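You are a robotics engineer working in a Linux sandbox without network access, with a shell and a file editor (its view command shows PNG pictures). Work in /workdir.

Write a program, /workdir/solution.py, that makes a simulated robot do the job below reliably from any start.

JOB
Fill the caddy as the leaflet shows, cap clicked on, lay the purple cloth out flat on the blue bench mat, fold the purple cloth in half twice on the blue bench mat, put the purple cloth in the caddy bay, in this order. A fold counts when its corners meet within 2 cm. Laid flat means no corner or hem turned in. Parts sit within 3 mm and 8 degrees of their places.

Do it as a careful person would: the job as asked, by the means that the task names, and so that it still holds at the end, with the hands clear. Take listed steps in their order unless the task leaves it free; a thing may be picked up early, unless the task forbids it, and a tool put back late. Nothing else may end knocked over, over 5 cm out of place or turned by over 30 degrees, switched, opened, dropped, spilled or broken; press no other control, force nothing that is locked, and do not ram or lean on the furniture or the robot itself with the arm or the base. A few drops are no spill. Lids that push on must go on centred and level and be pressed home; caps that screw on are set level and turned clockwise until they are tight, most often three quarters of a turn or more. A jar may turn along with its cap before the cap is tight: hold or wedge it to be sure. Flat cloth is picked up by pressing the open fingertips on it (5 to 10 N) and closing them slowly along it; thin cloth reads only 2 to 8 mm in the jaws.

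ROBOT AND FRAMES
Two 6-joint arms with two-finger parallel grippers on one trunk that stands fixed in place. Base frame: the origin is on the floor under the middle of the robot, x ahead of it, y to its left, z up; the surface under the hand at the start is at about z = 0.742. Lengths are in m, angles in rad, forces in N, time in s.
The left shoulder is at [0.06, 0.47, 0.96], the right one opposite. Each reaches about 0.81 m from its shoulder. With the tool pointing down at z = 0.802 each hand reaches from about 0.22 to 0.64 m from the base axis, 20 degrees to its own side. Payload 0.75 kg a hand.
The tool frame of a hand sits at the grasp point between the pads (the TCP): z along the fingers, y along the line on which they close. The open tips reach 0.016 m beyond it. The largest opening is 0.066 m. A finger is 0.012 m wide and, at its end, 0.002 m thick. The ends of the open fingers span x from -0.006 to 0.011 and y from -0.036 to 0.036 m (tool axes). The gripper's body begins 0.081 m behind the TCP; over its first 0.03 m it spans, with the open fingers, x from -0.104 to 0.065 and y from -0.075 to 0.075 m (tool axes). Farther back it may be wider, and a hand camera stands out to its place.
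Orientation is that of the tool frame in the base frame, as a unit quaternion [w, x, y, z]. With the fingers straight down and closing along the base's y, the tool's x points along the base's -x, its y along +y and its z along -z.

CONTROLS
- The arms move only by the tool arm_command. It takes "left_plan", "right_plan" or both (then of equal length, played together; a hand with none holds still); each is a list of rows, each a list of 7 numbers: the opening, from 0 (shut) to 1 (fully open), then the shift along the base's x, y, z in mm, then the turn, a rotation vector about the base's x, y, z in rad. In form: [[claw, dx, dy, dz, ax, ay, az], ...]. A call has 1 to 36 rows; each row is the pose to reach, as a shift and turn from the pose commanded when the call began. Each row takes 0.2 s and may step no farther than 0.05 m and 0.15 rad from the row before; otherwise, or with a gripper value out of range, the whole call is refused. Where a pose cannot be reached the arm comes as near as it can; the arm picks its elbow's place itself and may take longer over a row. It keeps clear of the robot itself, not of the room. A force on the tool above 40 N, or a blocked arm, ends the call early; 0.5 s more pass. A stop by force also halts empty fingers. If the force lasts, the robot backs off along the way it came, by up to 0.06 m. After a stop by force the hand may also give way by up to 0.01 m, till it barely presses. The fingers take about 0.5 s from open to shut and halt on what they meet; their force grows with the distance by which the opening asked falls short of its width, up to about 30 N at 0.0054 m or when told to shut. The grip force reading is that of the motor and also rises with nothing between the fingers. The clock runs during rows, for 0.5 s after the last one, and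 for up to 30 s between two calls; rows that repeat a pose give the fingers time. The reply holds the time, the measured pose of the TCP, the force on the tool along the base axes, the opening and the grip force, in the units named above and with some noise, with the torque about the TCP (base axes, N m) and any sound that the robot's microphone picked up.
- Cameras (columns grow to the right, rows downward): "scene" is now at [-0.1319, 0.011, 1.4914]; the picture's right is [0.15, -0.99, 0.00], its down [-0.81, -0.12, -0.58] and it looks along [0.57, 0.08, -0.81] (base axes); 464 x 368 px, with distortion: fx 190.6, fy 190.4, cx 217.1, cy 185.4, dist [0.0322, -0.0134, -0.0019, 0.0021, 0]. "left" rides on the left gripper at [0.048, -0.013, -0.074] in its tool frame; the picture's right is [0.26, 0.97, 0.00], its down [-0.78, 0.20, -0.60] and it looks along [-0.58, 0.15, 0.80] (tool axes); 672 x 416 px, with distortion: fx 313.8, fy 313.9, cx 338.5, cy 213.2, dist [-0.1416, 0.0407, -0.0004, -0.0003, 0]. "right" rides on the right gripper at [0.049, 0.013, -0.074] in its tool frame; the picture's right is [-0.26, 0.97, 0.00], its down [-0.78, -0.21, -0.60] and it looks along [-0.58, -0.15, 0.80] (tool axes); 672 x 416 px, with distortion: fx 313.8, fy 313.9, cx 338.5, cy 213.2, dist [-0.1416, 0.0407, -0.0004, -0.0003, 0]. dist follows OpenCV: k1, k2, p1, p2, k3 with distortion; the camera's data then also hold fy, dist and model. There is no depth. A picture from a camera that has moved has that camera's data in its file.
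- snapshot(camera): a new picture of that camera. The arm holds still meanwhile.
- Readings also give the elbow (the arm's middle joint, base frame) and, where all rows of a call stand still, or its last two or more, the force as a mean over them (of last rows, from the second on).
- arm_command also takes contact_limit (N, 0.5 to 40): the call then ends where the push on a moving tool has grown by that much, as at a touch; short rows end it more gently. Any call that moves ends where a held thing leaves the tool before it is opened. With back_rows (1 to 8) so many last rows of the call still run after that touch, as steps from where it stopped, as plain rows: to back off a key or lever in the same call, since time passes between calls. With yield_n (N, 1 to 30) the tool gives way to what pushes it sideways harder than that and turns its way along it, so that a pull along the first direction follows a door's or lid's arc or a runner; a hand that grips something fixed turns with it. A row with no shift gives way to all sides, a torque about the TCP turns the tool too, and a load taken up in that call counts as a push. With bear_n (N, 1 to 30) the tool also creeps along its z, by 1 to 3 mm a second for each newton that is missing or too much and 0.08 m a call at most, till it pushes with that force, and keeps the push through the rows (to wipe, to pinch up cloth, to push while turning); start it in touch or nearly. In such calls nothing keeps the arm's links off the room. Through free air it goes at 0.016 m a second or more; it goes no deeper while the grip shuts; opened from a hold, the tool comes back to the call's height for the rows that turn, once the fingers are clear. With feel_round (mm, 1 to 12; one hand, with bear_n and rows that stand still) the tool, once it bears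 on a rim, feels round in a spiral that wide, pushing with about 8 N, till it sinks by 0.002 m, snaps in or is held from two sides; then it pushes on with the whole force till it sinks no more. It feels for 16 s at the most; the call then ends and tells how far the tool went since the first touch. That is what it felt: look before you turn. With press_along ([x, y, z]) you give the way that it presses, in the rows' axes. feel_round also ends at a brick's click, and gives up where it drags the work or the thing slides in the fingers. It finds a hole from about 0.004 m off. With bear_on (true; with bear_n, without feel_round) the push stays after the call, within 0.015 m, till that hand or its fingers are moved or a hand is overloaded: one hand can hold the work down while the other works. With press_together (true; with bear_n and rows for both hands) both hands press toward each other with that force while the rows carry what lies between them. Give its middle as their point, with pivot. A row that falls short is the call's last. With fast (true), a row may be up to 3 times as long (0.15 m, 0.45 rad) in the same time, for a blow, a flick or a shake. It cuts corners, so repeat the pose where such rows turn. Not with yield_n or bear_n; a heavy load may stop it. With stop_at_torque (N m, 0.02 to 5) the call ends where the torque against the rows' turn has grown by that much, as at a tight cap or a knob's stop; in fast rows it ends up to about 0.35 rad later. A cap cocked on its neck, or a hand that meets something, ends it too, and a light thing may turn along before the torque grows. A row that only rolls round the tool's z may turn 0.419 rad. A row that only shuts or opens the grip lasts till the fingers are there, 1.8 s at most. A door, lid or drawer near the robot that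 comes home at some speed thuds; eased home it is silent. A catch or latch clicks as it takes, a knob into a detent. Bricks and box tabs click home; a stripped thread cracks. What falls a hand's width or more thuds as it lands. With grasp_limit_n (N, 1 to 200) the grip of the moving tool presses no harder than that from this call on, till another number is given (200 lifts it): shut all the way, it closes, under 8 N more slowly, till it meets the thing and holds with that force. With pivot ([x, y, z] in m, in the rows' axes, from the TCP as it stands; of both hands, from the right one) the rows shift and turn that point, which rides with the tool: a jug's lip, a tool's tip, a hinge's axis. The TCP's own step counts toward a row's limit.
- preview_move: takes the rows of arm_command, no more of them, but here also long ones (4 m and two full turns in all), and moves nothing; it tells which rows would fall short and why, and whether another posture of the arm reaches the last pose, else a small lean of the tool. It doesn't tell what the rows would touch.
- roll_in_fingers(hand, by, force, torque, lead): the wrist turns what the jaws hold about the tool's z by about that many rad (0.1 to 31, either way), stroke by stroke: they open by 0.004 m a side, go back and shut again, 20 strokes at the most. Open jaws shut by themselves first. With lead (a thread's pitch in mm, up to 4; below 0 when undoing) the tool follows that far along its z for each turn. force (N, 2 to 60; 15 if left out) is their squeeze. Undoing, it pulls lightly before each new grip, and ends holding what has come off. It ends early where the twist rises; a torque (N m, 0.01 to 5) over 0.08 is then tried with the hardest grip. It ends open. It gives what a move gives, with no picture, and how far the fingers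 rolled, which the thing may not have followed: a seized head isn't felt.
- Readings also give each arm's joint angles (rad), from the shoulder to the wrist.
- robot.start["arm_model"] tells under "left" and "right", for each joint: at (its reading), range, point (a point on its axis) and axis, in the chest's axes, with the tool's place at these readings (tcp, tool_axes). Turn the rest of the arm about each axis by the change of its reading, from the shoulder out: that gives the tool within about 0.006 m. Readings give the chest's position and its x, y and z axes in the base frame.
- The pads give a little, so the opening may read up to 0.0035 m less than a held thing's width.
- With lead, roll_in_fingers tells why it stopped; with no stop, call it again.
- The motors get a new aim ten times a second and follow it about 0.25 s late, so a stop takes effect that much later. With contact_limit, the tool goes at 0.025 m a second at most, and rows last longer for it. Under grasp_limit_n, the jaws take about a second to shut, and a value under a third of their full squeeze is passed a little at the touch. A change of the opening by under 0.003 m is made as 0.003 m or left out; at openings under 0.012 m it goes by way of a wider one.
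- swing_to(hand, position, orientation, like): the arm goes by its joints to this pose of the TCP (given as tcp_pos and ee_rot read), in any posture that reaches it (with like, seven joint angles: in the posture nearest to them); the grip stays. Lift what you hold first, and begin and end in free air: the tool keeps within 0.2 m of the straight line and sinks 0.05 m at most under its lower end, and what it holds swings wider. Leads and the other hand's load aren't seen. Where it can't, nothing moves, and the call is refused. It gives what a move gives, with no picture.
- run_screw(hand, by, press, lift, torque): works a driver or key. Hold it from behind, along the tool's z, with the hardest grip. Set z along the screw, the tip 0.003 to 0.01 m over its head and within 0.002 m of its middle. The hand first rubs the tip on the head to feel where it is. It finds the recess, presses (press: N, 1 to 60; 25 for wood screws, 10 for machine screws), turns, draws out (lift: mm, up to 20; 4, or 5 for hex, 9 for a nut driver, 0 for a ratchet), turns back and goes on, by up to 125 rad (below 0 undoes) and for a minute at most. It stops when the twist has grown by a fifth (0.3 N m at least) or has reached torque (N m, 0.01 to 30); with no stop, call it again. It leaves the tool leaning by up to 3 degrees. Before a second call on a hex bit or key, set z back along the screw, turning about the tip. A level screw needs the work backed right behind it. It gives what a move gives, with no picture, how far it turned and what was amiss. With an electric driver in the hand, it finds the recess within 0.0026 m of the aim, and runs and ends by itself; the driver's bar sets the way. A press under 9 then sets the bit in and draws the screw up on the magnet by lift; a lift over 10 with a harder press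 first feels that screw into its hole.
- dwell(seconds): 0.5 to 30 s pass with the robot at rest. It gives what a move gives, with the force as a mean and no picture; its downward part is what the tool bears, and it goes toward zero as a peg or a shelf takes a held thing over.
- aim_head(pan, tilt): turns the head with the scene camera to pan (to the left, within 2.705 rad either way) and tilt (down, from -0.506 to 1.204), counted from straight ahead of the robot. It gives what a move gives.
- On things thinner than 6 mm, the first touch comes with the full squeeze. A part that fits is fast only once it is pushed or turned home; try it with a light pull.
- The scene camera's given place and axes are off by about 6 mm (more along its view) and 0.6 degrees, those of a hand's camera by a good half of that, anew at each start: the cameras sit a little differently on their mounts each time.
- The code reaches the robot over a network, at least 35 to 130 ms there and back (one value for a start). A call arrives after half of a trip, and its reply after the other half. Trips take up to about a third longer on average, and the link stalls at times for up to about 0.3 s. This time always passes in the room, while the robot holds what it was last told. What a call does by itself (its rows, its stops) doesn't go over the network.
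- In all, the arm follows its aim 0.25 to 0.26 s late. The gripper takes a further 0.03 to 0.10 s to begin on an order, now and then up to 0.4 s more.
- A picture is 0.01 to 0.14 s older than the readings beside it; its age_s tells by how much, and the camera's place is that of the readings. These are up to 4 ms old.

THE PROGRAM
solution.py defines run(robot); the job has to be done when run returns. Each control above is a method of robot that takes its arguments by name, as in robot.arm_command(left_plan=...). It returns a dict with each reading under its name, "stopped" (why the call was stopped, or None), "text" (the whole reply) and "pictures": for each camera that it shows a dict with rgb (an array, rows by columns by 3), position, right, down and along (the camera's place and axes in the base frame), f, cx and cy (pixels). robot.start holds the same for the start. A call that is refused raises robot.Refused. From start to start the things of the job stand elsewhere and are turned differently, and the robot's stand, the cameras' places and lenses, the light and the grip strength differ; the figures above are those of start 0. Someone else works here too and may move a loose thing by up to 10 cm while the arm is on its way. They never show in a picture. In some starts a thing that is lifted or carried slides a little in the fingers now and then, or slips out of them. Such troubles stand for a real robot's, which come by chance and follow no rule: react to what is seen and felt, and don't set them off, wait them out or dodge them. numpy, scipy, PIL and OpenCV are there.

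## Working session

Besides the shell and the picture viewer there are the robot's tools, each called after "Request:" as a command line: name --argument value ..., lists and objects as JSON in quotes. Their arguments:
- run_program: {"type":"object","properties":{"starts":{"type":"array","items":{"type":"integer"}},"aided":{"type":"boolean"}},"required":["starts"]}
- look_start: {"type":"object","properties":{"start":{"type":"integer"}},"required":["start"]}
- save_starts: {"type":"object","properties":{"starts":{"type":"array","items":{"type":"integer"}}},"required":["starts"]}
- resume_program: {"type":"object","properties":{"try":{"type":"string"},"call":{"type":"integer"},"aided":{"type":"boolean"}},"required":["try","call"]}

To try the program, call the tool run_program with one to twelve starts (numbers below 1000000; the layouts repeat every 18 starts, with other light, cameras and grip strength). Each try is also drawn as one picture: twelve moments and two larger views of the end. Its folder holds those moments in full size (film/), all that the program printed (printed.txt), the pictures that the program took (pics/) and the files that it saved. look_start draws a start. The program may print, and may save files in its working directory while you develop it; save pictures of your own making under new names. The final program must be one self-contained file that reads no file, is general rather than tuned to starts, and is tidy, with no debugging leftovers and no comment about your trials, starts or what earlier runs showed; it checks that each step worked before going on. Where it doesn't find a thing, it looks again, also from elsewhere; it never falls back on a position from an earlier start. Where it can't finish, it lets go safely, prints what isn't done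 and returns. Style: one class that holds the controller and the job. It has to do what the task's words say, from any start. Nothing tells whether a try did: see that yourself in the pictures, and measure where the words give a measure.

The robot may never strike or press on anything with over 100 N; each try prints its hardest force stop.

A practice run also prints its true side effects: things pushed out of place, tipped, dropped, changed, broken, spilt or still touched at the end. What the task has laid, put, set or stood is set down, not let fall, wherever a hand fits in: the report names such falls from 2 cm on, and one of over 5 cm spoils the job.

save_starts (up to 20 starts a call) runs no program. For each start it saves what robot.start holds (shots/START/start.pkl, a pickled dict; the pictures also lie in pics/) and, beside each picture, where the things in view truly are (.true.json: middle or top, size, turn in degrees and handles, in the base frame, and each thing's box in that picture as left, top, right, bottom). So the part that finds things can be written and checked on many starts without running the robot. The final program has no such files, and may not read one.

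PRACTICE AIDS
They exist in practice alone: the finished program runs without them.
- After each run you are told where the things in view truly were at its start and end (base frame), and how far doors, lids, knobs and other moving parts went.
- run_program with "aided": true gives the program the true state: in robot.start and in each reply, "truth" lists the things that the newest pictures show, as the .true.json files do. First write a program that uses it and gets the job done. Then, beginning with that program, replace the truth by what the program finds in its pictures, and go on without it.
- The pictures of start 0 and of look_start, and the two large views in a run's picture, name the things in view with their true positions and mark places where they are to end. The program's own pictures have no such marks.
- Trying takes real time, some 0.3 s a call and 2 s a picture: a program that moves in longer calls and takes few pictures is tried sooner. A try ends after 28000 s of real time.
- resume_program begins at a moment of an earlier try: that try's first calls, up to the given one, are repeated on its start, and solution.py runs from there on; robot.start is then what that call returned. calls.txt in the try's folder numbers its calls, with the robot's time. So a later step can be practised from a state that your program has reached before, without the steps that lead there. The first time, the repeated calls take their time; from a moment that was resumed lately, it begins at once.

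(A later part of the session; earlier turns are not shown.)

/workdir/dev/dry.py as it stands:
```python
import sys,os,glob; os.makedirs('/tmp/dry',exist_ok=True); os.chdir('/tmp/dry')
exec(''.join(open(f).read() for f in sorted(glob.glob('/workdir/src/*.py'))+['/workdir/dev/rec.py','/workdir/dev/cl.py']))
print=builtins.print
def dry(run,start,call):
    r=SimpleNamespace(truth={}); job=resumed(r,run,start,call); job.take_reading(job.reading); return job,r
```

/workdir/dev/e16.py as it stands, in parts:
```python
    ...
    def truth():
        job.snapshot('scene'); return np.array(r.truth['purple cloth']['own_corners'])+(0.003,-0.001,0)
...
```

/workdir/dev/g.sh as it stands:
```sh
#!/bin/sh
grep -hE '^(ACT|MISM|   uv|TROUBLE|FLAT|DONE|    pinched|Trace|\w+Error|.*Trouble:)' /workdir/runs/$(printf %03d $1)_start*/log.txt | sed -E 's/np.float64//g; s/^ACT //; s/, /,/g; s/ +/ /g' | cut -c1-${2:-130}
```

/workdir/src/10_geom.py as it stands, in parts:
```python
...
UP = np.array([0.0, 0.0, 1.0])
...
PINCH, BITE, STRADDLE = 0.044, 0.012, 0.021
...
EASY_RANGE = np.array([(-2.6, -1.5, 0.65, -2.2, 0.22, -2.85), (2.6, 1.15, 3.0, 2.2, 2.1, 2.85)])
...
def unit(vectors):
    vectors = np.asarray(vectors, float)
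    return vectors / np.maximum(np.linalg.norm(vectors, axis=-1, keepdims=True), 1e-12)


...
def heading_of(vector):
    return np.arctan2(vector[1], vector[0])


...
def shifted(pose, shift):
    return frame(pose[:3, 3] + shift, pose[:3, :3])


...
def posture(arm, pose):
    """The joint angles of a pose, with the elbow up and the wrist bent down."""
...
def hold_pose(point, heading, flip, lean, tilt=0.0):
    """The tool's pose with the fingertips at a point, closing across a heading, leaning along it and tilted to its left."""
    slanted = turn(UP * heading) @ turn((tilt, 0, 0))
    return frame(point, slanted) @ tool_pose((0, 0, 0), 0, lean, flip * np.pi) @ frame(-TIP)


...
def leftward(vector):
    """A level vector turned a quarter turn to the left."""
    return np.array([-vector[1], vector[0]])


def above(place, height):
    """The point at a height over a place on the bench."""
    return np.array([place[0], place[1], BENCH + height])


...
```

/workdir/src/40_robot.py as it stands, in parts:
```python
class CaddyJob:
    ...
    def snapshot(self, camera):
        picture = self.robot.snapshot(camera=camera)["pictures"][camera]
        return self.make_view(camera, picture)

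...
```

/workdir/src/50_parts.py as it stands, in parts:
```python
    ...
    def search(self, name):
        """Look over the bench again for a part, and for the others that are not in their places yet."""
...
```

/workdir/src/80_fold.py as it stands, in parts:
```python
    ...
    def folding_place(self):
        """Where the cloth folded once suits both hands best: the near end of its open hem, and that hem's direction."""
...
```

```bash
cd /workdir && cat src/40_robot.py
```

```text
class CaddyJob:
    """The controller of both arms, and the job."""

    # ------------------------------------------------------------ state and readings

    def __init__(self, robot):
        self.robot = robot
        self.reading = robot.start
        self.arms = {side: self.make_arm(side) for side in SIDES}
        self.gains = {camera: np.ones(3) for camera in ("scene", *SIDES)}
        self.gains = {camera: self.white_balance(camera) for camera in self.gains}
        self.slots = {"left": slice(0, 15), "right": slice(15, 30), "mat": slice(30, 33), "caddy": slice(33, 36)}
        self.belief = np.zeros(36)
        self.doubt = None
        self.leaflet, self.head_error = None, np.zeros(3)
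        self.parts, self.seated, self.mistaken = {}, [], []
        self.held = None
        self.cloth, self.spent, self.last_hem = None, [], np.zeros(2)

    def make_arm(self, side):
        start = self.robot.start
        model, chest = start["arm_model"][side], np.array(start["chest position"])
        arm = SimpleNamespace(
            home=np.array(model["at"])[JOINTS], points=np.array(model["point"])[JOINTS] + chest,
            axes=unit(np.array(model["axis"])[JOINTS]), limits=np.array(model["range"])[JOINTS],
            home_pose=frame(model["tcp"] + chest, Rotation.from_matrix(np.transpose(model["tool_axes"])).as_matrix()),
            grip=1.0, flip=0, first_picture=start["pictures"][side])
        arm.angles, arm.command = arm.home.copy(), arm.home.copy()
        arm.given_mount = arm.mount = np.linalg.inv(arm.home_pose) @ self.camera_pose(start["pictures"][side])
        return arm

    @staticmethod
    def camera_pose(picture):
        axes = np.c_[picture["right"], picture["down"], picture["along"]]
        return frame(picture["position"], Rotation.from_matrix(axes).as_matrix())

    def take_reading(self, reply):
        self.reading = reply
        for side, arm in self.arms.items():
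            angles = np.array(reply[side + "_joint angles"])[JOINTS]
            pose, jacobian = chain(arm, angles)
            arm.angles = angles + np.linalg.pinv(jacobian[:3]) @ (reply[side + "_tcp_pos"] - pose[:3, 3])

    def tool(self, side):
        """Where the tool truly is."""
        return bent_chain(self.arms[side], self.arms[side].angles, self.belief[self.slots[side]])[0]

    def gap(self, side):
        return self.reading[side + "_finger_gap"]

    def landmark(self, name):
        return flat_frame(self.belief[self.slots[name]])

    # ------------------------------------------------------------ motion

    def angles_for(self, side, pose, guess=None):
        arm = self.arms[side]
        return joint_angles(arm, pose, arm.angles if guess is None else guess, self.belief[self.slots[side]])

    def send(self, commands, grips=None, **options):
        """Play joint commands as rows; False if the arm stopped or fell short."""
        rows = {side: np.array([self.arms[side].command, *path]) for side, path in commands.items()}
        strides = np.max([[np.linalg.norm(difference(*(chain(self.arms[side], end)[0] for end in ends)).reshape(2, 3),
                                          axis=1) / (0.046, 0.135) for ends in zip(path, path[1:])]
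                          for side, path in rows.items()], (0, 2))
        times = np.concatenate([np.linspace(row, row + 1, int(stride) + 2)[1:] for row, stride in enumerate(strides)])
        for first in range(0, len(times), 36):
            plans = {}
            for side, path in rows.items():
                arm, plan = self.arms[side], plans.setdefault(side + "_plan", [])
                origin = chain(arm, arm.command)[0]
                openings = np.broadcast_to((grips or {}).get(side, arm.grip), len(strides))
                for time in times[first:first + 36]:
                    arm.command = np.array([np.interp(time, range(len(path)), joint) for joint in path.T])
                    arm.grip = float(openings[int(np.ceil(time)) - 1])
                    change = difference(origin, chain(arm, arm.command)[0])
                    plan.append([arm.grip, *(change[:3] * 1000).tolist(), *change[3:].tolist()])
            self.take_reading(self.robot.arm_command(**plans, **options))
            halted = self.reading["stopped"] or "short" in self.reading["text"]
            for side in commands if halted else ():
                self.arms[side].command = self.arms[side].angles.copy()
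            if self.held and self.gap("right") < 0.008:
                del self.parts[self.held[0]]
                self.held = None
                raise Slipped("a part slipped out of the fingers")
            if halted:
                return False
        return True

    def move(self, paths, step=0.04, grips=None, free=True, **options):
        """Take the tools through true poses, leading each joint by its friction's dead band."""
        paths = {side: [self.tool(side), *path] for side, path in paths.items()}
        changes = {side: np.array([difference(*ends) for ends in zip(path, path[1:])]) for side, path in paths.items()}
        lengths = np.max([np.linalg.norm(change.reshape(-1, 2, 3), axis=2) / (step, 0.12)
                          for change in changes.values()], (0, 2))
        times = np.concatenate([np.linspace(leg, leg + 1, int(length) + 2)[1:] for leg, length in enumerate(lengths)])
        last = times[-1] - (times[-2] if len(times) > 1 else 0.0)
        times = np.r_[times[:-1], times[-1] - last * np.array([0.4, 0.12, 0.0])]
        commands, leads = {}, {}
        for side, path in paths.items():
            arm, commands[side] = self.arms[side], []
            angles = anchor = arm.angles
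            lead = np.clip(arm.command - angles, -DEAD_BAND, DEAD_BAND)
            for time in times:
                leg = int(np.ceil(time)) - 1
                angles = self.angles_for(side, nudge(path[leg], changes[side][leg] * (time - leg)), angles)[0]
                moved = np.abs(angles - anchor) > 0.001
                lead, anchor = np.where(moved, np.sign(angles - anchor) * DEAD_BAND, lead), np.where(moved, angles, anchor)
                commands[side].append(angles + lead)
            leads[side] = lead
        done = self.send(commands, grips, **options)
        for side in paths if done and free else ():
            self.arms[side].command = self.arms[side].angles + leads[side]
        return done

    def go(self, side, *poses, grip=None, **options):
        return self.move({side: poses}, grips=None if grip is None else {side: grip}, **options)

    def set_grip(self, side, grip, **options):
        return self.send({side: [self.arms[side].command]}, {side: grip}, **options)

    def obstacles(self, *skipped, arm=None):
        """The things on the bench, and an arm if asked, as a tree of points."""
        points = [carry(self.leaflet, leaflet_points())]
        if arm:
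            tool, hand = self.tool(arm), hand_points(self.gap(arm))
            wrist, ball = carry(tool, (0, 0, -HAND)), 0.04 * unit(lattice((-1, -1, -1), *2 * np.eye(3), spacing=0.7))
            bones = [lattice(wrist, end - wrist, spacing=0.03) for end in (self.reading[arm + "_elbow"], carry(tool, (0, 0, -0.13)))]
            points += [carry(tool, hand), (np.vstack(bones)[:, None] + ball).reshape(-1, 3)]
        points += [] if "caddy" in skipped else [carry(self.landmark("caddy"), caddy_points())]
        points += [carry(pose, part_points(name)) for name, pose in self.parts.items() if name not in skipped]
        return cKDTree(np.vstack(points))

    @staticmethod
    def clearance(obstacles, points, poses, spacing=0.012):
        """How near points that ride with the tool come to the obstacles on the way through these poses."""
        way = [poses[0]]
        for start, end in zip(poses, poses[1:]):
            change = difference(start, end)
            count = int((np.linalg.norm(change[:3]) + 0.15 * np.linalg.norm(change[3:])) / spacing) + 1
            way += [nudge(start, change * (index + 1) / count) for index in range(count)]
        placed = np.array([carry(pose, points) for pose in way])
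        from_trunk = np.maximum(placed[..., 0] - TRUNK_FRONT, placed[..., 2] - TRUNK_TOP).min() - 0.012
        from_bench = (placed[..., 2] + 0.012 * (points[:, 2] > -0.03)).min() - BENCH
        return min(obstacles.query(placed, distance_upper_bound=0.03)[0].min(), from_trunk, from_bench, 0.03)

    def reaches(self, side, *poses):
        """Whether the arm goes through these poses well within its joints' range."""
        angles = np.array([posture(self.arms[side], pose) for pose in poses])
        return bool(np.all((angles > EASY_RANGE[0]) & (angles < EASY_RANGE[1])) and np.all(np.abs(np.diff(angles[:, 5])) < 3))

    def heading(self, side, point):
        """The direction in which an arm points when it reaches for a point."""
        return heading_of(np.asarray(point)[:2] - self.arms[side].points[0][:2])

    def way_to(self, side, goal, grip=None):
        """The shortest of several ways to a pose that keeps the hand and its load clear of the things."""
        start, obstacles = self.tool(side), self.obstacles(*self.held[:1] if self.held else (), arm=OTHER[side])
        points = hand_points(max(self.gap(side), (grip or 0) * OPENING))
        if self.held:
            points = np.vstack([points, carry(self.held[1], part_points(self.held[0]))])
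        wanted = min(0.025, *(self.clearance(obstacles, points, [end]) - 0.002 for end in (start, goal)))
        best = (-np.inf, None)
        for height, retreat in ((0, 0), (0.88, 0), (0.94, 0), (0.94, 0.06), (1.0, 0.06), (1.0, 0.14), (1.1, 0.14)):
            stops = [shifted(end, UP * max(height - end[2, 3], 0) - retreat * bearing(self.heading(side, end[:3, 3])))
                     for end in (start, goal) if height]
            if all(self.reaches(side, pose) for pose in stops):
                way = self.by_joints(side, [start, *stops, goal])
                best = max(best, (self.clearance(obstacles, points, [start, *way], 0.02), way), key=lambda option: option[0])
            if best[0] >= wanted:
                break
        if best[0]<wanted: print('    travel',len(best[1]),round(best[0],3),round(wanted,3))
        return best[1]

    def travel(self, side, goal, grip=None):
        """Go to a pose, going on after a harmless stop; where the other arm is in the way, take that one back."""
        for _ in range(3):
            self.go(side, *self.way_to(side, goal, grip), grip=grip, step=0.045)
            if np.linalg.norm((self.tool(side) - goal)[:3, 3]) < 0.03:
                return
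            if "force" in (self.reading["stopped"] or ""):
                break
            if "other arm" in self.reading["text"] and not self.holds_cloth(OTHER[side]):
                self.go(OTHER[side], *self.way_to(OTHER[side], PARKED[OTHER[side]]), step=0.045)
                break
        raise Trouble(f"the {side} arm was stopped on its way")

    def by_joints(self, side, stops):
        """The poses that a tool passes while the joints turn evenly from each stop to the next."""
        arm, way = self.arms[side], []
        for start, end in zip(stops, stops[1:]):
            first, last = posture(arm, start), posture(arm, end)
            count = int(max(np.linalg.norm((end - start)[:3, 3]) / 0.036, np.linalg.norm(last - first) / 0.13)) + 1
            way += [chain(arm, angles)[0] for angles in np.linspace(first, last, count + 1)[1:-1]] + [end]
        return way

    def park(self, side):
        """Take a hand out of the other's way and out of the pictures."""
        if np.linalg.norm((self.tool(side) - PARKED[side])[:3, 3]) > 0.03:
            self.travel(side, PARKED[side])

    # ------------------------------------------------------------ looking

    def snapshot(self, camera):
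        picture = self.robot.snapshot(camera=camera)["pictures"][camera]
        return self.make_view(camera, picture)

    def white_balance(self, camera):
        """The gains that take a camera's colour cast off the grey room, or off its hand's grey fingers."""
        view = self.make_view(camera, self.robot.start["pictures"][camera])
        grey = view.clear > 0 if camera == "scene" else finger_mask(view, self.arms[camera].mount, view.gap, 1) < 0.5
        pixels = view.rgb[grey] + 1
        return GREY / np.median(pixels / pixels.mean(1, keepdims=True), 0)

    def make_view(self, camera, picture):
        balanced = np.minimum(picture["rgb"] * self.gains[camera], 255 * self.gains[camera].min())
        rgb = cv2.GaussianBlur(balanced.astype(np.float32), (0, 0), 0.7)
        view = SimpleNamespace(camera=camera, rgb=rgb, maps=colour_maps(rgb), pose=self.camera_pose(picture),
                               focal=np.array([picture["f"], picture.get("fy", picture["f"])]),
                               centre=np.array([picture["cx"], picture["cy"]]),
                               distortion=picture.get("dist", np.zeros(5)), clear=np.ones(rgb.shape[:2], np.float32))
        if camera in SIDES:
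            view.angles, view.gap = self.arms[camera].angles, self.gap(camera)
        return view

    def fit_mount(self, side, views):
        """Find how the camera sits on its hand from the outline of the open fingers."""
        arm, edges = self.arms[side], finger_edges(views[0].gap)
        brightest = SimpleNamespace(**vars(views[0]))
        brightest.rgb = np.max([view.rgb for view in views], 0)
        brightest.maps = colour_maps(brightest.rgb)

        def mount(change):
            return arm.given_mount @ nudge(np.eye(4), change)
        fit = fit_edges(brightest, lambda change: outline_pixels(brightest, edges, np.eye(4), mount(change)),
                        edges.colours, np.diag([0.003, 0.003, 0.007, 0.005, 0.005, 0.005]) ** 2, 0.5)
        arm.mount = mount(fit.found)
        return fit

    def register(self, view):
        """Correct a hand picture's pose, and the belief about arm, mat and caddy, by the edges it shows."""
        side, arm = view.camera, self.arms[view.camera]
        view.clear = view.past_fingers = finger_mask(view, arm.mount, view.gap, 4)
        view.pose = bent_chain(arm, view.angles, self.belief[self.slots[side]])[0] @ arm.mount
        view.clear = hide(view, carry(self.leaflet, leaflet_points()[::7]), 6).clear
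        if self.held:
            view.clear = hide(view, carry(self.tool(side) @ self.held[1], part_points(self.held[0])), 8).clear

        def tool_at(errors):
            return bent_chain(arm, view.angles, errors)[0]
        errors = self.belief[self.slots[side]]
        tool = tool_at(errors)
        link = np.zeros((12, 36))
        link[:6, self.slots[side]] = slopes(lambda values: difference(tool, tool_at(values)), errors)[1]
        link[6:, 30:] = np.eye(6)
        spread = link @ self.doubt @ link.T + np.diag(np.r_[POSE_NOISE, np.zeros(6)] ** 2)
        mat = mat_edges()
        caddy = caddy_edges(carry(np.linalg.inv(self.landmark("caddy")) @ tool, arm.mount[:3, 3]))

        def place(change):
            camera, places = nudge(tool, change[:6]) @ arm.mount, self.belief[30:] + change[6:]
            return np.concatenate([outline_pixels(view, mat, flat_frame(places[:3]), camera),
                                   outline_pixels(view, caddy, flat_frame(places[3:]), camera)], 1)
        fit = fit_edges(view, place, np.r_[mat.colours, caddy.colours], spread)
        gain = self.doubt @ link.T @ np.linalg.inv(spread)
        self.belief = self.belief + gain @ fit.found
        self.doubt = self.doubt - gain @ (spread - fit.spread) @ gain.T
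        view.tool = nudge(tool, fit.found[:6])
        view.pose, view.clear = view.tool @ arm.mount, view.past_fingers
        for name in self.seated:
            self.parts[name] = self.seat(name)
        count = len(mat.colours)
        view.caddy_share = (fit.heed[count:].sum() + 5) / (fit.in_view[count:].sum() + 5)
        return fit

    def unsettle(self, shift=0.003):
        """Allow for the caddy having slid."""
        self.doubt[33:, 33:] += np.diag([shift, shift, 6 * shift]) ** 2

    def look(self, side):
        view = self.snapshot(side)
        fit = self.register(view)
        print('    look',(fit.found*1000).round(1),int(fit.heed.sum()),fit.in_view.sum(),'caddy',round(view.caddy_share,2))
        return view

    @staticmethod
    def find_landmark(view, name):
        """Where the mat, the caddy or the leaflet stands in the head's picture, and how well it fits there."""
        if name == "mat":
            half, reach, height = MAT_HALF, 12, 0.0
            patches = [(-half, half, {"mat": 3, "any": -1})]
        elif name == "caddy":
            (x, y), reach, height = CADDY_HALF, 40, RIM_HEIGHT
            patches = [((-x, -y), (FOAM_NEAR, y), {"light": 1, "mat": -2}),
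                       ((FOAM_NEAR, -y), (x, y), {"dark": 2, "light": -1, "mat": -2}),
                       ((-x - 0.02, -y - 0.02), (x + 0.02, y + 0.02), {"mat": 1})]
        else:
            y, reach, height = LEAFLET_HALF, 28, 0.0
            patches = [((0, -y), (0.1, y), {"light": 1, "mat": -3}), ((-0.04, -y), (0, y), {"mat": 2}),
                       ((0, -y - 0.04), (0.06, y + 0.04), {"mat": 1})]
        found = []
        for place in best_placements(view, patches, np.radians(np.arange(-reach, reach + 1, 4)), BENCH + height, 5 if name == "caddy" else 1):
            eye = carry(np.linalg.inv(flat_frame(place)), view.pose[:3, 3])
            edges = {"mat": mat_edges(), "caddy": caddy_edges(eye), "leaflet": leaflet_edges()}[name]
            fit = fit_edges(view, lambda change: outline_pixels(view, edges, flat_frame(place + change)),
                            edges.colours, np.diag([0.012, 0.012, 0.03]) ** 2)
            found.append((place + fit.found, fit.heed.mean()))
        print('    landmark',name,[round(f[1],2) for f in found])
        return max(found, key=lambda option: option[1])

    def calibrate(self, side, poses):
        """Take pictures from these poses and learn how the arm truly stands, in the order that explains them best."""
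        views = []
        for pose in poses:
            self.travel(side, pose, grip=1.0)
            views.append(self.snapshot(side))
        self.fit_mount(side, views)
        belief, doubt = self.belief, self.doubt

        def learn(first, start):
            self.belief, self.doubt = start, doubt
            return sum(self.register(view).heed.sum() for view in views[first:] + views[:first]), first, self.belief
        tries = [learn(first, belief) for first in range(len(views))]
        print('CAL',side,[round(t[0]) for t in tries],round(learn(*max(tries, key=lambda attempt: attempt[:2])[1:])[0]))
        return views

    def survey(self):
        """Find the bench's things and learn how the right arm truly stands."""
        self.move({side: [shifted(PARKED[side], UP * 0.04)] for side in SIDES})
        scene = self.snapshot("scene")
        caddy, leaflet = self.find_landmark(scene, "caddy")[0], self.find_landmark(scene, "leaflet")[0]
        self.leaflet = flat_frame(leaflet)
        bare = scene
        for points in (trunk_points(), carry(self.leaflet, leaflet_points()), carry(flat_frame(caddy), caddy_points())):
            bare = hide(bare, points)
        self.belief[30:] = np.r_[self.find_landmark(bare, "mat")[0], caddy]
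        self.doubt = np.diag(np.r_[ARM_ERRORS, ARM_ERRORS, [0.004, 0.004, 0.015] * 2] ** 2)
        for axis in (30, 31):
            self.doubt[np.ix_([axis, axis + 3], [axis, axis + 3])] += 0.010 ** 2
        self.doubt[30, 30] += 0.008 ** 2
        views = self.calibrate("right", self.lookouts())
        self.head_error = self.belief[33:] - caddy
        self.leaflet = self.landmark("caddy") @ np.linalg.inv(flat_frame(caddy)) @ self.leaflet
        self.find_parts(views, PROFILES)

    def lookouts(self):
        """Poses from which the right hand sees the caddy and the mat around it."""
        x, y = self.belief[33:35]
        return [tool_pose((x + ahead, y + aside, height), heading, lean) for ahead, aside, height, heading, lean in
                ((-0.02, -0.10, 1.0, 0.7, 0.05), (0.06, -0.07, 1.0, 0.0, 0.45), (0.0, 0.03, 0.96, -0.4, -0.1),
                 (0.03, 0.13, 1.0, 0.2, 0.4), (0.0, 0.18, 1.0, 0.6, 0.05))]
```

```bash
cd /workdir && cat src/10_geom.py | sed -n 1,175p; cat > dev/t2.py <<'EOF'
exec(open('/workdir/dev/dry.py').read())
import re
for st in (490,492,500):
    txt=open(f'/workdir/runs/134_start{st}/log.txt').read()
    call=int(re.search(r'#(\d+) snapshot[^\n]*\nPHASE half',txt).group(1))
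    job,r=dry(134,st,call-1)
    C=np.array(r.truth['purple cloth']['own_corners'])[:,:2]
    n0,al=job.folding_place()
    near=C[np.argsort(C@al)[:2]].mean(0); far=C[np.argsort(C@al)[2:]].mean(0); along=unit(far-near); across=-leftward(along); inward=unit(along+across)
    print(st,EASY_RANGE,job.arms['left'].limits.T)
    for lean in np.arange(-0.4,0.65,0.2):
        pose = hold_pose(above(near + STRADDLE * inward, 0.002), heading_of(inward), 0, lean)
        print(round(lean,1),posture(job.arms['left'],shifted(pose,UP*0.07)),posture(job.arms['left'],shifted(pose,UP*0.004)))
EOF
python3 dev/t2.py 2>&1 | sed 's/np.float64//g'
```

```text
"""Fill the cleaning caddy, then spread the purple cloth, fold it twice and stow it."""
from functools import partial
from itertools import permutations, product
from types import SimpleNamespace

import cv2
import numpy as np
from scipy.ndimage import gaussian_filter1d, maximum_filter1d
from scipy.spatial import cKDTree
from scipy.spatial.transform import Rotation

SIDES, OTHER, SIGNS = ("left", "right"), {"left": "right", "right": "left"}, {"left": 1, "right": -1}
UP = np.array([0.0, 0.0, 1.0])

# The bench and its things (m). The caddy's x axis points from its bay to its sockets.
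BENCH = 0.742
MAT_HALF = np.array([0.29, 0.34])
CADDY_HALF = np.array([0.135, 0.100])
RIM_HEIGHT, DIVIDER_HEIGHT, FOAM_HEIGHT, FLOOR_HEIGHT = 0.030, 0.029, 0.0278, 0.004
FOAM_NEAR, FOAM_FAR, FOAM_SIDE = 0.0674, 0.1325, 0.0975
BAY_MIDDLE, BAY_HALF = -0.034, 0.097
SOCKETS = {"bottle": (0.1001, 0.060, 0.0157), "tube": (0.1001, 0.0, 0.0117), "brush": (0.1001, -0.060, 0.0087)}
PROFILES = {  # From the foot up: radius and height in mm, and the colour of the surface that begins there.
    "bottle": [(15, 0, "azure"), (15, 27.6, "light"), (15.4, 27.7, "light"), (15.4, 66, "azure"), (15, 66.1, "azure"),
               (15, 70.2, "azure"), (9.6, 74.4, "light"), (9.6, 86.5, "light"), (6, 86.8, "light"), (6, 98, "light")],
    "tube": [(11, 0, "light"), (11, 31.5, "light"), (11.4, 31.6, "light"), (11.4, 62.2, "light"), (11, 62.3, "light"),
             (11, 71.9, "green"), (12, 72, "green"), (12, 84, "green")],
    "brush": [(8, 0, "orange"), (8, 60, "orange"), (6.4, 65.8, "light"), (6.1, 76, "dark"), (9, 95.6, "dark"),
              (7, 103, "dark")],
    "cap": [(12.5, 0, "light"), (12.5, 28, "light")],
}
GRIP_HEIGHTS = {"bottle": 0.053, "tube": 0.057, "brush": 0.053, "cap": 0.021}
MARKS = {"bottle": ("azure", 0.014), "tube": ("green", 0.078), "brush": ("orange", 0.03), "cap": ("light", 0.014)}
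CAP_SEAT, STAND_OFF, TILT = 0.073, 0.075, 0.26
LEAFLET_HALF, LEAFLET_TOP, LEAFLET_FOOT = 0.21, np.array([0.134, 0.0, 0.265]), 0.193
CLOTH, STITCH = 0.295, 0.002
PINCH, BITE, STRADDLE = 0.044, 0.012, 0.021
HANG_HALF = CLOTH / 2 - BITE + 0.002
DOUBLING = ((0.18, 0.135), (0.11, 0.107), (0.035, 0.04), (0, 0.018))  # From the crease's place, and above the bench.

# The robot.
JOINTS = [0, 1, 3, 4, 5, 6]
UPPER_ARM, FOREARM, HAND, ELBOW_CRANK = 0.3058, 0.300, 0.1996, 0.1955
EASY_RANGE = np.array([(-2.6, -1.5, 0.65, -2.2, 0.22, -2.85), (2.6, 1.15, 3.0, 2.2, 2.1, 2.85)])
DEAD_BAND = np.array([0.005, 0.013, 0.005, 0.002, 0.002, 0.003])
STIFFNESS = np.array([150.0, 260.0, 300.0, 80.0, 110.0, 40.0])
GREY = np.array([0.977, 1.015, 1.008])
TRUNK_FRONT, TRUNK_TOP, HAND_ROOM = 0.158, 0.865, 0.026
OPENING, TIP = 0.066, np.array([0.003, 0.0, 0.016])
FINGER_EDGE = np.array([[13.1, 11.8, -8.0], [8.3, 0.5, 16.8], [-1.6, 0.1, 15.6], [-17.7, 4.4, -30.0]]) / 1000
FINGER_BULK = np.array([[8.3, 2.5, 16.8], [8.3, 0, 16.8], [-1.6, 0, 15.6], [-1.6, 2.5, 15.6], [-25, 6, -50],
                        [16, 5, -50], [15, 19, -21], [15, 40, -30], [15, 50, -48], [-22, 50, -48]]) / 1000
ARM_ERRORS = np.r_[0.025, 0.02, 0.025, 0.06, 0.04, 0.06, 0.04, 0.05, 0.04, [0.0015] * 3, [0.004] * 3]
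POSE_NOISE = np.r_[[0.0012] * 3, [0.004] * 3]


class Trouble(Exception):
    """A step could not be done."""


class Slipped(Trouble):
    """The held part has left the fingers."""


# ---------------------------------------------------------------- geometry

def unit(vectors):
    vectors = np.asarray(vectors, float)
    return vectors / np.maximum(np.linalg.norm(vectors, axis=-1, keepdims=True), 1e-12)


def cross(first, second):
    """The cross product of level vectors."""
    return first[..., 0] * second[..., 1] - first[..., 1] * second[..., 0]


def heading_of(vector):
    return np.arctan2(vector[1], vector[0])


def bearing(angles):
    """Level unit vectors at these headings."""
    angles = np.asarray(angles, float)
    return np.stack([np.cos(angles), np.sin(angles), 0 * angles], -1)


def turn(vector):
    """The rotation matrix of a rotation vector."""
    return cv2.Rodrigues(np.array(vector, float))[0]


def frame(position=(0, 0, 0), axes=np.eye(3)):
    pose = np.eye(4)
    pose[:3, :3], pose[:3, 3] = axes, position
    return pose


def flat_frame(place):
    """The frame of a thing that stands on the bench at (x, y, yaw)."""
    return frame((place[0], place[1], BENCH), turn(UP * place[2]))


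def carry(pose, points):
    return np.asarray(points, float) @ pose[:3, :3].T + pose[:3, 3]


def nudge(pose, change):
    """Shift a pose, and turn it about its own origin, both along the base's axes."""
    return frame(pose[:3, 3] + change[:3], turn(change[3:]) @ pose[:3, :3])


def shifted(pose, shift):
    return frame(pose[:3, 3] + shift, pose[:3, :3])


def difference(start, end):
    """The change that nudges one pose to another."""
    return np.r_[end[:3, 3] - start[:3, 3], Rotation.from_matrix(end[:3, :3] @ start[:3, :3].T).as_rotvec()]


def tool_pose(position, heading=0.0, lean=0.0, roll=0.0):
    """Fingers down and leaning out towards a heading, then rolled about their own axis."""
    return frame(position, turn(UP * heading) @ turn((0, -lean, 0)) @ turn(UP * roll) @ np.diag([-1.0, 1.0, -1.0]))


def slopes(function, at, step=1e-5):
    """A function's value, and its derivatives along the last axis."""
    value = function(at)
    return value, np.stack([(function(at + step * axis) - value) / step for axis in np.eye(len(at))], -1)


def chain(arm, angles):
    """The tool's pose and the arm's Jacobian at these joint angles."""
    pose, points, axes = np.eye(4), [], []
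    for point, axis, angle in zip(arm.points, arm.axes, angles - arm.home):
        points.append(carry(pose, point))
        axes.append(pose[:3, :3] @ axis)
        swing = turn(axis * angle)
        pose = pose @ frame(point - swing @ point, swing)
    pose = pose @ arm.home_pose
    return pose, np.vstack([np.cross(axes, pose[:3, 3] - np.array(points)).T, np.transpose(axes)])


def bent_chain(arm, angles, errors):
    """The tool's pose with the joints' offsets, their sag under the arm's weight and the hand's own offset."""
    true_angles = angles + errors[:6]
    true_angles[[1, 2, 4]] -= errors[6:9] * chain(arm, angles)[1][2, [1, 2, 4]]
    pose, jacobian = chain(arm, true_angles)
    return pose @ nudge(np.eye(4), errors[9:]), jacobian


def joint_angles(arm, pose, guess, errors=np.zeros(15)):
    """The angles that bring the tool nearest to a pose, and by how much they miss it."""
    angles = np.array(guess, float)
    for _ in range(40):
        reached, jacobian = bent_chain(arm, angles, errors)
        miss = difference(reached, pose)
        if np.abs(miss).max() < 2e-5:
            break
        step = np.linalg.solve(jacobian.T @ jacobian + 1e-4 * np.eye(6), jacobian.T @ miss)
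        angles = np.clip(angles + step * min(1.0, 0.3 / max(np.abs(step).max(), 1e-9)), *arm.limits.T)
    return angles, np.linalg.norm(miss[:3]) + 0.1 * np.linalg.norm(miss[3:])


def posture(arm, pose):
    """The joint angles of a pose, with the elbow up and the wrist bent down."""
    x, y, z = pose[:3, 3] - HAND * pose[:3, 2] - arm.points[1]
    bend = np.arccos(np.clip((x * x + y * y + z * z - UPPER_ARM ** 2 - FOREARM ** 2) / (2 * UPPER_ARM * FOREARM), -1, 1))
    upper = np.arctan2(np.hypot(x, y), z) - np.arctan2(FOREARM * np.sin(bend), UPPER_ARM + FOREARM * np.cos(bend))
    wrist = (turn(UP * np.arctan2(y, x)) @ turn((0, upper + bend, 0))).T @ pose[:3, :3]
    mirror = np.sign(arm.axes[0, 2])
    return np.array([mirror * np.arctan2(y, x), upper - ELBOW_CRANK, bend + ELBOW_CRANK,
                     mirror * np.arctan2(wrist[1, 2], wrist[0, 2]), np.arccos(np.clip(wrist[2, 2], -1, 1)),
                     mirror * np.arctan2(wrist[2, 1], -wrist[2, 0])])

490 [[-2.6  -1.5   0.65 -2.2   0.22 -2.85]
 [ 2.6   1.15  3.    2.2   2.1   2.85]] [[-3.0543 -1.8151  0.0349 -3.0543 -1.8326 -3.0543]
 [ 3.0543  1.2217  3.1067  3.0543  2.1991  3.0543]]
-0.4 [1.0549 1.2111 0.3546 0.3991 1.604  1.5052] [1.0549 1.2863 0.4238 0.401  1.471  1.449 ]
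-0.2 [1.123  1.1826 0.3674 0.2    1.5922 1.5698] [1.123  1.241  0.4706 0.2019 1.4338 1.5375]
0.0 [ 1.1942  1.2239  0.2681 -0.      1.6495  1.6368] [ 1.1942  1.2495  0.4371 -0.      1.455   1.6368]
0.2 [ 1.2649  1.2668  0.1955 -0.1999  1.7043  1.6833] [ 1.2649  1.3588  0.2288 -0.1981  1.5814  1.7081]
0.4 [ 1.3317  1.2876  0.1955 -0.3966  1.7305  1.7247] [ 1.3317  1.3951  0.1955 -0.392   1.6313  1.7662]
0.6 [ 1.3917  1.3211  0.1955 -0.5889  1.7636  1.7595] [ 1.3917  1.4272  0.1955 -0.5801  1.6751  1.8186]
492 [[-2.6  -1.5   0.65 -2.2   0.22 -2.85]
 [ 2.6   1.15  3.    2.2   2.1   2.85]] [[-3.0543 -1.8151  0.0349 -3.0543 -1.8326 -3.0543]
 [ 3.0543  1.2217  3.1067  3.0543  2.1991  3.0543]]
-0.4 [1.106  1.2965 0.1955 0.3586 1.8384 1.1165] [1.106  1.3977 0.1955 0.3508 1.7435 1.0805]
-0.2 [1.1623 1.2733 0.1955 0.1822 1.7596 1.1366] [1.1623 1.3773 0.1955 0.1796 1.6572 1.1177]
0.0 [ 1.2247  1.2625  0.1955 -0.      1.6836  1.1725] [ 1.2247  1.3694  0.1955 -0.      1.5767  1.1725]
0.2 [ 1.2908  1.1632  0.4025 -0.1893  1.5109  1.2438] [ 1.2908  1.2263  0.4967 -0.1934  1.3565  1.2739]
0.4 [ 1.3574  1.0518  0.6644 -0.3969  1.334   1.3816] [ 1.3574  1.1482  0.6964 -0.4123  1.2159  1.4344]
0.6 [ 1.421   1.0211  0.7935 -0.6208  1.2565  1.5451] [ 1.421   1.1348  0.7943 -0.6463  1.1641  1.6175]
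500 [[-2.6  -1.5   0.65 -2.2   0.22 -2.85]
 [ 2.6   1.15  3.    2.2   2.1   2.85]] [[-3.0543 -1.8151  0.0349 -3.0543 -1.8326 -3.0543]
 [ 3.0543  1.2217  3.1067  3.0543  2.1991  3.0543]]
-0.4 [1.0696 1.0411 0.6934 0.4054 1.3762 1.6105] [1.0696 1.1403 0.7205 0.4185 1.2604 1.5583]
-0.2 [1.1385 1.074  0.5838 0.1981 1.4496 1.732 ] [1.1385 1.1573 0.6402 0.2035 1.3126 1.7036]
0.0 [ 1.2086  1.186   0.3445 -0.      1.611   1.8228] [ 1.2086  1.2334  0.4699 -0.      1.4383  1.8228]
0.2 [ 1.2765  1.2681  0.1955 -0.1925  1.7386  1.8642] [ 1.2765  1.3755  0.1955 -0.1901  1.6331  1.8848]
0.4 [ 1.3392  1.2897  0.1955 -0.3797  1.7963  1.8936] [ 1.3392  1.3949  0.1955 -0.3728  1.6985  1.9329]
0.6 [ 1.3942  1.3229  0.1955 -0.5623  1.8568  1.9105] [ 1.3942  1.4257  0.1955 -0.5488  1.7695  1.9664]
```

```bash
cd /workdir && cat src/70_spread.py && sed -n 175,300p src/10_geom.py && ls runs | grep -E "^1(28|33)_" | tr '\n' ' '
```

```text
    # ------------------------------------------------------------ laying the cloth flat

    def sheet_place(self):
        """Where the middle of the flat cloth's near hem belongs."""
        x, y = self.belief[self.slots["mat"]][:2]
        return np.array([x - MAT_HALF[0] + 0.004, np.clip(0, y + 0.09, y + 0.175)])

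    def lay_flat(self):
        """Work the cloth until it lies flat on the mat; return its corners."""
        curl, shortfall, dragged = 0.009, 0.005, False
        for attempt in range(1, 25):
            try:
                outline = self.find_cloth()
                corners = quadrangle(outline)
                if outline.area>0.8*CLOTH**2: print('ACT true',(np.linalg.norm(truec(self)-np.roll(truec(self),1,0),axis=1)*1000).round().astype(int),((truec(self)[:,2]-BENCH)*1000).round().astype(int))
                if outline.area > 0.92 * CLOTH ** 2:
                    if lies_flat(outline, corners, curl, shortfall) and outside(self.landmark("mat"), MAT_HALF, corners).max() < 0.006:
                        return corners
                    curl, shortfall = min(curl + 0.004, 0.02), min(shortfall + 0.0015, 0.012)
                least = 0.02 if outline.area > 0.65 * CLOTH ** 2 else 0.12 if dragged else 0.25
                stuck = attempt % 5 == 0 and outline.area < 0.6 * CLOTH ** 2
                dragged = stuck or not self.hang_out(outline, least)
                if dragged:
                    self.drag_out(outline)
            except Trouble as trouble:
                print('TROUBLE',trouble)
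                self.put_down()
        raise Trouble("the cloth does not lie flat on the mat")

    def freshness(self, corner):
        """Less for a corner each time that taking it has left it where it was."""
        return 0.4 ** sum(np.linalg.norm(corner.point - point) < 0.012 for point in self.spent)

    def corner_touches(self, side, corner, hem, flips=(0, 1)):
        """The ways to pinch a corner with the fingers closing along one of its hems, or nearly so."""
        along = corner.hems[hem]
        across = leftward(along) * np.sign(cross(along, corner.inward))
        for twist in (0, 0.3, -0.3):
            place = corner.point + (PINCH / 2 + 0.008) * along + (BITE + abs(twist) * PINCH / 2) * across
            found = self.touches(side, place, heading_of(across) + twist, flips=flips)
            if found:
                break
        return found

    def aim_at_corner(self, side, touch, corner, hem):
        """Go over a corner and correct the touch's pose by a close look."""
        self.spent.append(corner.point)
        self.hover(side, touch)
        for seen in cloth_corners(self.close_up(side, corner.point)):
            if np.linalg.norm(seen.point - corner.point) < 0.022 and seen.inward @ corner.inward > 0.85:
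                return min(self.corner_touches(side, seen, hem, [touch.flip]), default=touch,
                           key=lambda other: abs(other.lean - touch.lean)).pose
        return touch.pose

    def drag_out(self, outline):
        """Pinch a corner and drag the cloth by it to where both hands reach, which draws its hems straight."""
        side, hem = ("left", 1) if outline.centre[1] > -0.1 else ("right", 0)
        sign = SIGNS[side]
        goal = np.array([0.285, -0.045 * sign])

        def promise(corner):
            leading = unit(corner.point - outline.centre) @ unit(goal - outline.centre)
            shadow = np.roll(outline.shadow, 12 - corner.index)[:25].mean()
            return self.freshness(corner) * (0.1 + corner.score) * np.exp(2 * leading - 3 * shadow)
        for corner in sorted(cloth_corners(outline), key=promise, reverse=True):
            for touch in self.corner_touches(side, corner, hem)[:1]:
                self.park(OTHER[side])
                report(self,'DRAG',[corner])
                self.pinch({side: self.aim_at_corner(side, touch, corner, hem)})
                heading = touch.heading + np.clip((1.1 * sign - touch.heading + np.pi) % (2 * np.pi) - np.pi, -1, 1)
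                end = self.handiest({side: self.touches(side, goal, heading, flips=[touch.flip])})[side].pose
                detour = [shifted(end, (0.06, 0.26 * sign, 0.25))] * int(np.linalg.norm(corner.point - goal) < 0.12)
                way = [shifted(self.tool(side), UP * 0.015), *detour, shifted(end, UP * 0.025)]
                if self.clearance(self.obstacles(), hand_points(0.01), way) < 0.003:
                    way[1:-1] = [shifted(way[0], UP * 0.25), shifted(end, (0.06, 0.26 * sign, 0.25))]
                self.bring({side: way}, 0.02)
                self.cloth = goal + (0.06, 0.14 * sign)
                return self.unpinch({side: end}, 0.03 * bearing(heading - sign * np.pi / 2), 0)
        raise Trouble("no corner of the cloth can be reached")

    def unpinch(self, poses, shift, spread):
        """Set pinched cloth down, spread the hands and open the fingers along it as they shift, so that the ridge lies flat."""
        shares = np.r_[0, 0, np.linspace(0.1, 1, 10)]
        spreads = np.outer(np.linspace(0.6, 1, 12), (0, spread, 0))
        self.press({side: tilted(pose, 0.045 * np.sign(pose[:3, 1] @ shift)) for side, pose in poses.items()}, 4)
        print('ACT tilt',[round(float(self.tool(side)[2,1]*np.sign(pose[:3,1]@shift)),3) for side,pose in poses.items()],[rel(self,side,[int(np.argmin(np.linalg.norm(truec(self)-self.tips(side),axis=1)))],unit(shift[:2]))[0] for side in poses if self.robot.snapshot(camera=side)])
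        self.bear({side: np.c_[np.outer(shares, shift) + SIGNS[side] * spreads, 0 * spreads] for side in poses},
                  dict.fromkeys(poses, shares * PINCH / OPENING), 4)
        self.lift(poses)

    def hang_out(self, outline, least):
        """Take both ends of a hem, let the cloth hang and lay it down again; False if no hem promises enough and can be taken."""
        def promise(hem):
            just_held = np.linalg.norm((hem.ends[0].point + hem.ends[1].point) / 2 - self.last_hem) < 0.07
            return hem.score * np.prod([self.freshness(end) for end in hem.ends]) * (0.1 if just_held else 1 + 0.5 * abs(hem.along[1]))
        for hem in sorted((hem for hem in cloth_hems(outline) if promise(hem) > least), key=promise, reverse=True):
            inwards = hem.along @ (0.3, -1) > 0
            ends = dict(zip(SIDES, (0, 1) if inwards else (1, 0)))
            shift = np.array([-0.068 if inwards else 0.058, 0, 0])
            try:
                touches = self.handiest({side: self.corner_touches(side, hem.ends[end], 1 - end, [0]) for side, end in ends.items()})
                lifting = self.plan(self.lifting(touches["left"].place, touches["right"].place))
                laying, landings = self.laying(shift)
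            except Trouble:
                print('ACT skip')
                continue
            report(self,f'HANG {"in" if inwards else "out"} {promise(hem):.2f}',hem.ends)
            order = sorted(SIDES, key=lambda side: -np.linalg.norm((self.tool(side) - PARKED[side])[:3, 3]))
            self.pinch({side: self.aim_at_corner(side, touches[side], hem.ends[ends[side]], 1 - ends[side]) for side in order})
            self.bring({side: lifting[side] + laying[side][:1] for side in SIDES}, 0.025)
            self.take_reading(self.robot.dwell(seconds=1.5))
            hanging(self)
            self.bring({side: laying[side][1:-1] for side in SIDES}, 0.012)
            self.bring({side: laying[side][-1:] for side in SIDES}, 0.006, free=False)
            self.last_hem = (self.tips("left") + self.tips("right"))[:2] / 2 + 0.077 * unit(shift[:2])
            self.cloth = self.last_hem - CLOTH / 2 * unit(shift[:2])
            self.unpinch({side: landing.pose for side, landing in landings.items()}, shift, 0.009)
            self.spent = []
            return True
        return False

    def lifting(self, left, right):
        """The stations on the way up with a hem that is taken at two places."""
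        yaw = (heading_of(right - left) + 1.5 * np.pi) % (2 * np.pi) - 1.5 * np.pi
        centre, start, goal = (left + right) / 2, np.linalg.norm(right - left) / 2, self.sheet_place() + (0.17, 0)
        return [self.between_hands(centre + share * (goal - centre), 0.08 + 0.12 * share, yaw - share * (yaw + np.pi / 2),
                                   start + share * (max(start, 0.125) - start)) for share in (0.2, 0.6, 1)]

    def laying(self, shift):
        """The paths that trail a hanging cloth's lower hem on to the mat and lay the cloth down taut, and the touches at their ends."""
        edge, y = self.sheet_place()
        for far in np.arange(max(edge + 0.345, 0.58), 0.5, -0.005):
            if self.from_leaflet(np.outer((-0.5, 0, 0.5), (0, CLOTH)) + (far, y)).min() > 0.005:
                break
        for short in np.arange(0, 0.07, 0.012):
            start, end = (far + 0.015 - short, max(far - 0.267, edge + 0.1, 0.308)) if shift[0] < 0 else (0.185, min(far, 0.58) - 0.083 - short)
            way = np.sign(shift[0])
            steps = ((start, 0.29), (start, 0.258), (start + 0.035 * way, 0.235), (start + 0.12 * way, 0.17), (end - 0.025 * way, 0.08),
                     (end + 0.019 * way + 0.003, 0.036), (end + 0.002 * way, 0.008))
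            try:
                landings = self.handiest({side: self.touches(side, (end, y + SIGNS[side] * HANG_HALF), -SIGNS[side] * np.pi / 2,
                                                             shift[:2], flips=[0]) for side in SIDES})
                print('ACT lay',round(start,3),round(end,3))
                return self.plan([self.between_hands(np.array([x, y]), height, -np.pi / 2, HANG_HALF, np.clip(3 * (x - 0.48), 0, 0.3))
                                  for x, height in steps]), landings
            except Trouble:
                continue
        raise Trouble("there is no room to lay the cloth down")

    def from_leaflet(self, places):
        """How far places lie from the leaflet's foot."""
        return outside(self.leaflet @ frame((LEAFLET_FOOT / 2, 0, 0)), (LEAFLET_FOOT / 2, LEAFLET_HALF), places)


def lattice(corner, *sides, spacing=0.01):
    """Points that fill a line, a parallelogram or a block, from one corner and the sides that meet there."""
    points = np.array([corner], float)
    for side in np.array(sides, float):
        steps = np.linspace(0, 1, int(np.linalg.norm(side) / spacing) + 2)
        points = (points[:, None] + steps[:, None] * side).reshape(-1, 3)
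    return points


def hand_points(gap):
    """Points on the fingers, their rail, the wrist and the two camera mounts, in the tool's frame."""
    blocks = [((-0.028, 0.028), max(0.063, gap / 2 + 0.044), (-0.105, -0.075)), ((-0.104, -0.04), 0.023, (-0.13, -0.083)),
              ((0.04, 0.065), 0.025, (-0.09, -0.066)), ((-0.025, 0.025), 0.025, (-0.2, -0.12))]
    pieces = [lattice((x[0], -y, z[0]), (x[1] - x[0], 0, 0), (0, 2 * y, 0), (0, 0, z[1] - z[0]), spacing=0.019) for x, y, z in blocks]
    for share in np.linspace(0, 1, 11):
        section = lattice((-0.004 - 0.026 * share, gap / 2, 0.016 - 0.097 * share), (0.013 + 0.035 * share, 0, 0),
                          (0, 0.003 + 0.04 * share, 0), spacing=0.016)
        pieces += [section, section * (1, -1, 1)]
    return np.vstack(pieces)


def trunk_points():
    """Points on the front of the trunk's top."""
    return lattice((TRUNK_FRONT + 0.01, -0.6, TRUNK_TOP), (-0.1, 0, 0), (0, 1.2, 0), spacing=0.05)


def leaflet_points():
    """Points on the leaflet's easel, in the frame of its lower front edge."""
    corner, across = np.array([0, -LEAFLET_HALF, 0]), np.array([0, 2 * LEAFLET_HALF, 0])
    back = LEAFLET_TOP - (LEAFLET_FOOT, 0, 0)
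    ends = [lattice(corner + end + share * LEAFLET_TOP, ((1 - share) * LEAFLET_FOOT, 0, 0))
            for end in (0, across) for share in np.linspace(0, 1, 27)]
    return np.vstack([lattice(corner, across, LEAFLET_TOP), lattice(corner + (LEAFLET_FOOT, 0, 0), across, back), *ends])


def caddy_walls():
    """Points on each of the caddy's four walls and on its divider."""
    ends = [side[:2] for side in rectangle_sides(0.001 - CADDY_HALF, CADDY_HALF - 0.001)]
    ends.append(np.array([(FOAM_NEAR - 0.002, -FOAM_SIDE), (FOAM_NEAR - 0.002, FOAM_SIDE)]))
    return [lattice((*start, RIM_HEIGHT), (*(end - start), 0), -UP * RIM_HEIGHT, spacing=0.006) for start, end in ends]


def caddy_points():
    """Points on the caddy's walls and its foam block."""
    foam = lattice((FOAM_NEAR, -FOAM_SIDE, FOAM_HEIGHT), (FOAM_FAR - FOAM_NEAR, 0, 0), (0, 2 * FOAM_SIDE, 0))
    return np.vstack([*caddy_walls(), foam])


def profile_of(name):
    """A part's radii, heights and colours."""
    radii, heights, colours = zip(*PROFILES[name])
    return np.array(radii) / 1000, np.array(heights) / 1000, colours


def part_points(name):
    """Points on a part's surface."""
    radii, heights, _ = profile_of(name)
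    levels = np.r_[heights, np.arange(0, heights[-1], 0.008)]
    rings = np.interp(levels, heights, radii)[:, None, None] * bearing(np.arange(12) * np.pi / 6)
    return (rings + levels[:, None, None] * UP).reshape(-1, 3)


def opening_for(name):
    """How far the fingers open to go over a part."""
    return 2 * profile_of(name)[0][0] + 0.024


def squared(in_hand):
    """A part's frame in the hand, turned about its axis so that its y runs from pad to pad."""
    up = in_hand[:3, 2]
    across = unit(np.array([0, 1, 0]) - up[1] * up)
    return frame(in_hand[:3, 3], np.c_[np.cross(across, up), across, up])


def centred(in_hand):
    """A part's frame in the hand once the pads have pushed it into their middle."""
    return squared(frame(in_hand[:3, 3] * (1, 0, 1), np.outer(unit(in_hand[:3, 2] * (1, 0, 1)), UP)))


def pose_to_hold(in_hand, foot, heading, tilt=0.0):
    """The tool's pose, at a heading, that holds a part with its foot at a point, upright or tilted back."""
    return frame(foot, turn(UP * heading) @ turn((0, -tilt, 0))) @ np.linalg.inv(squared(in_hand))


def rectangle_sides(low, high):
    """A rectangle's sides, anticlockwise, with their outward normals."""
    corners = np.array([high, (low[0], high[1]), low, (high[0], low[1])])
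    return zip(corners, np.roll(corners, -1, 0), np.array([(0, 1), (-1, 0), (0, -1), (1, 0)]))


def hold_pose(point, heading, flip, lean, tilt=0.0):
    """The tool's pose with the fingertips at a point, closing across a heading, leaning along it and tilted to its left."""
    slanted = turn(UP * heading) @ turn((tilt, 0, 0))
    return frame(point, slanted) @ tool_pose((0, 0, 0), 0, lean, flip * np.pi) @ frame(-TIP)


def tilted(pose, angle):
    """A tool's pose turned about its fingertips so that the one on its y side goes down."""
    return pose @ frame(TIP, turn((angle, 0, 0))) @ frame(-TIP)


def leftward(vector):
    """A level vector turned a quarter turn to the left."""
    return np.array([-vector[1], vector[0]])


def above(place, height):
    """The point at a height over a place on the bench."""
    return np.array([place[0], place[1], BENCH + height])


def ring(centre, radius):
    """Places on the bench all round a centre."""
    return np.asarray(centre)[:2] + radius * bearing(np.arange(24) * np.pi / 12)[:, :2]


def outside(pose, half, places):
    """How far places lie outside a rectangle on the bench; below zero inside it."""
    beyond = np.abs((places - pose[:2, 3]) @ pose[:2, :2]) - half
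    return np.linalg.norm(np.maximum(beyond, 0), axis=-1) + np.minimum(beyond.max(-1), 0)


PARKED = {"left": tool_pose((0.3, 0.48, 1.01)), "right": tool_pose((0.3, -0.5, 1.01))}

128_start460 128_start461 128_start463 128_start464 128_start466 128_start467 128_start468 128_start469 128_start471 128_start473 128_start476 128_start477 133_start478 133_start479 133_start480 133_start481 133_start482 133_start483 133_start484 133_start485 133_start486 133_start487 133_start488 133_start489 
```

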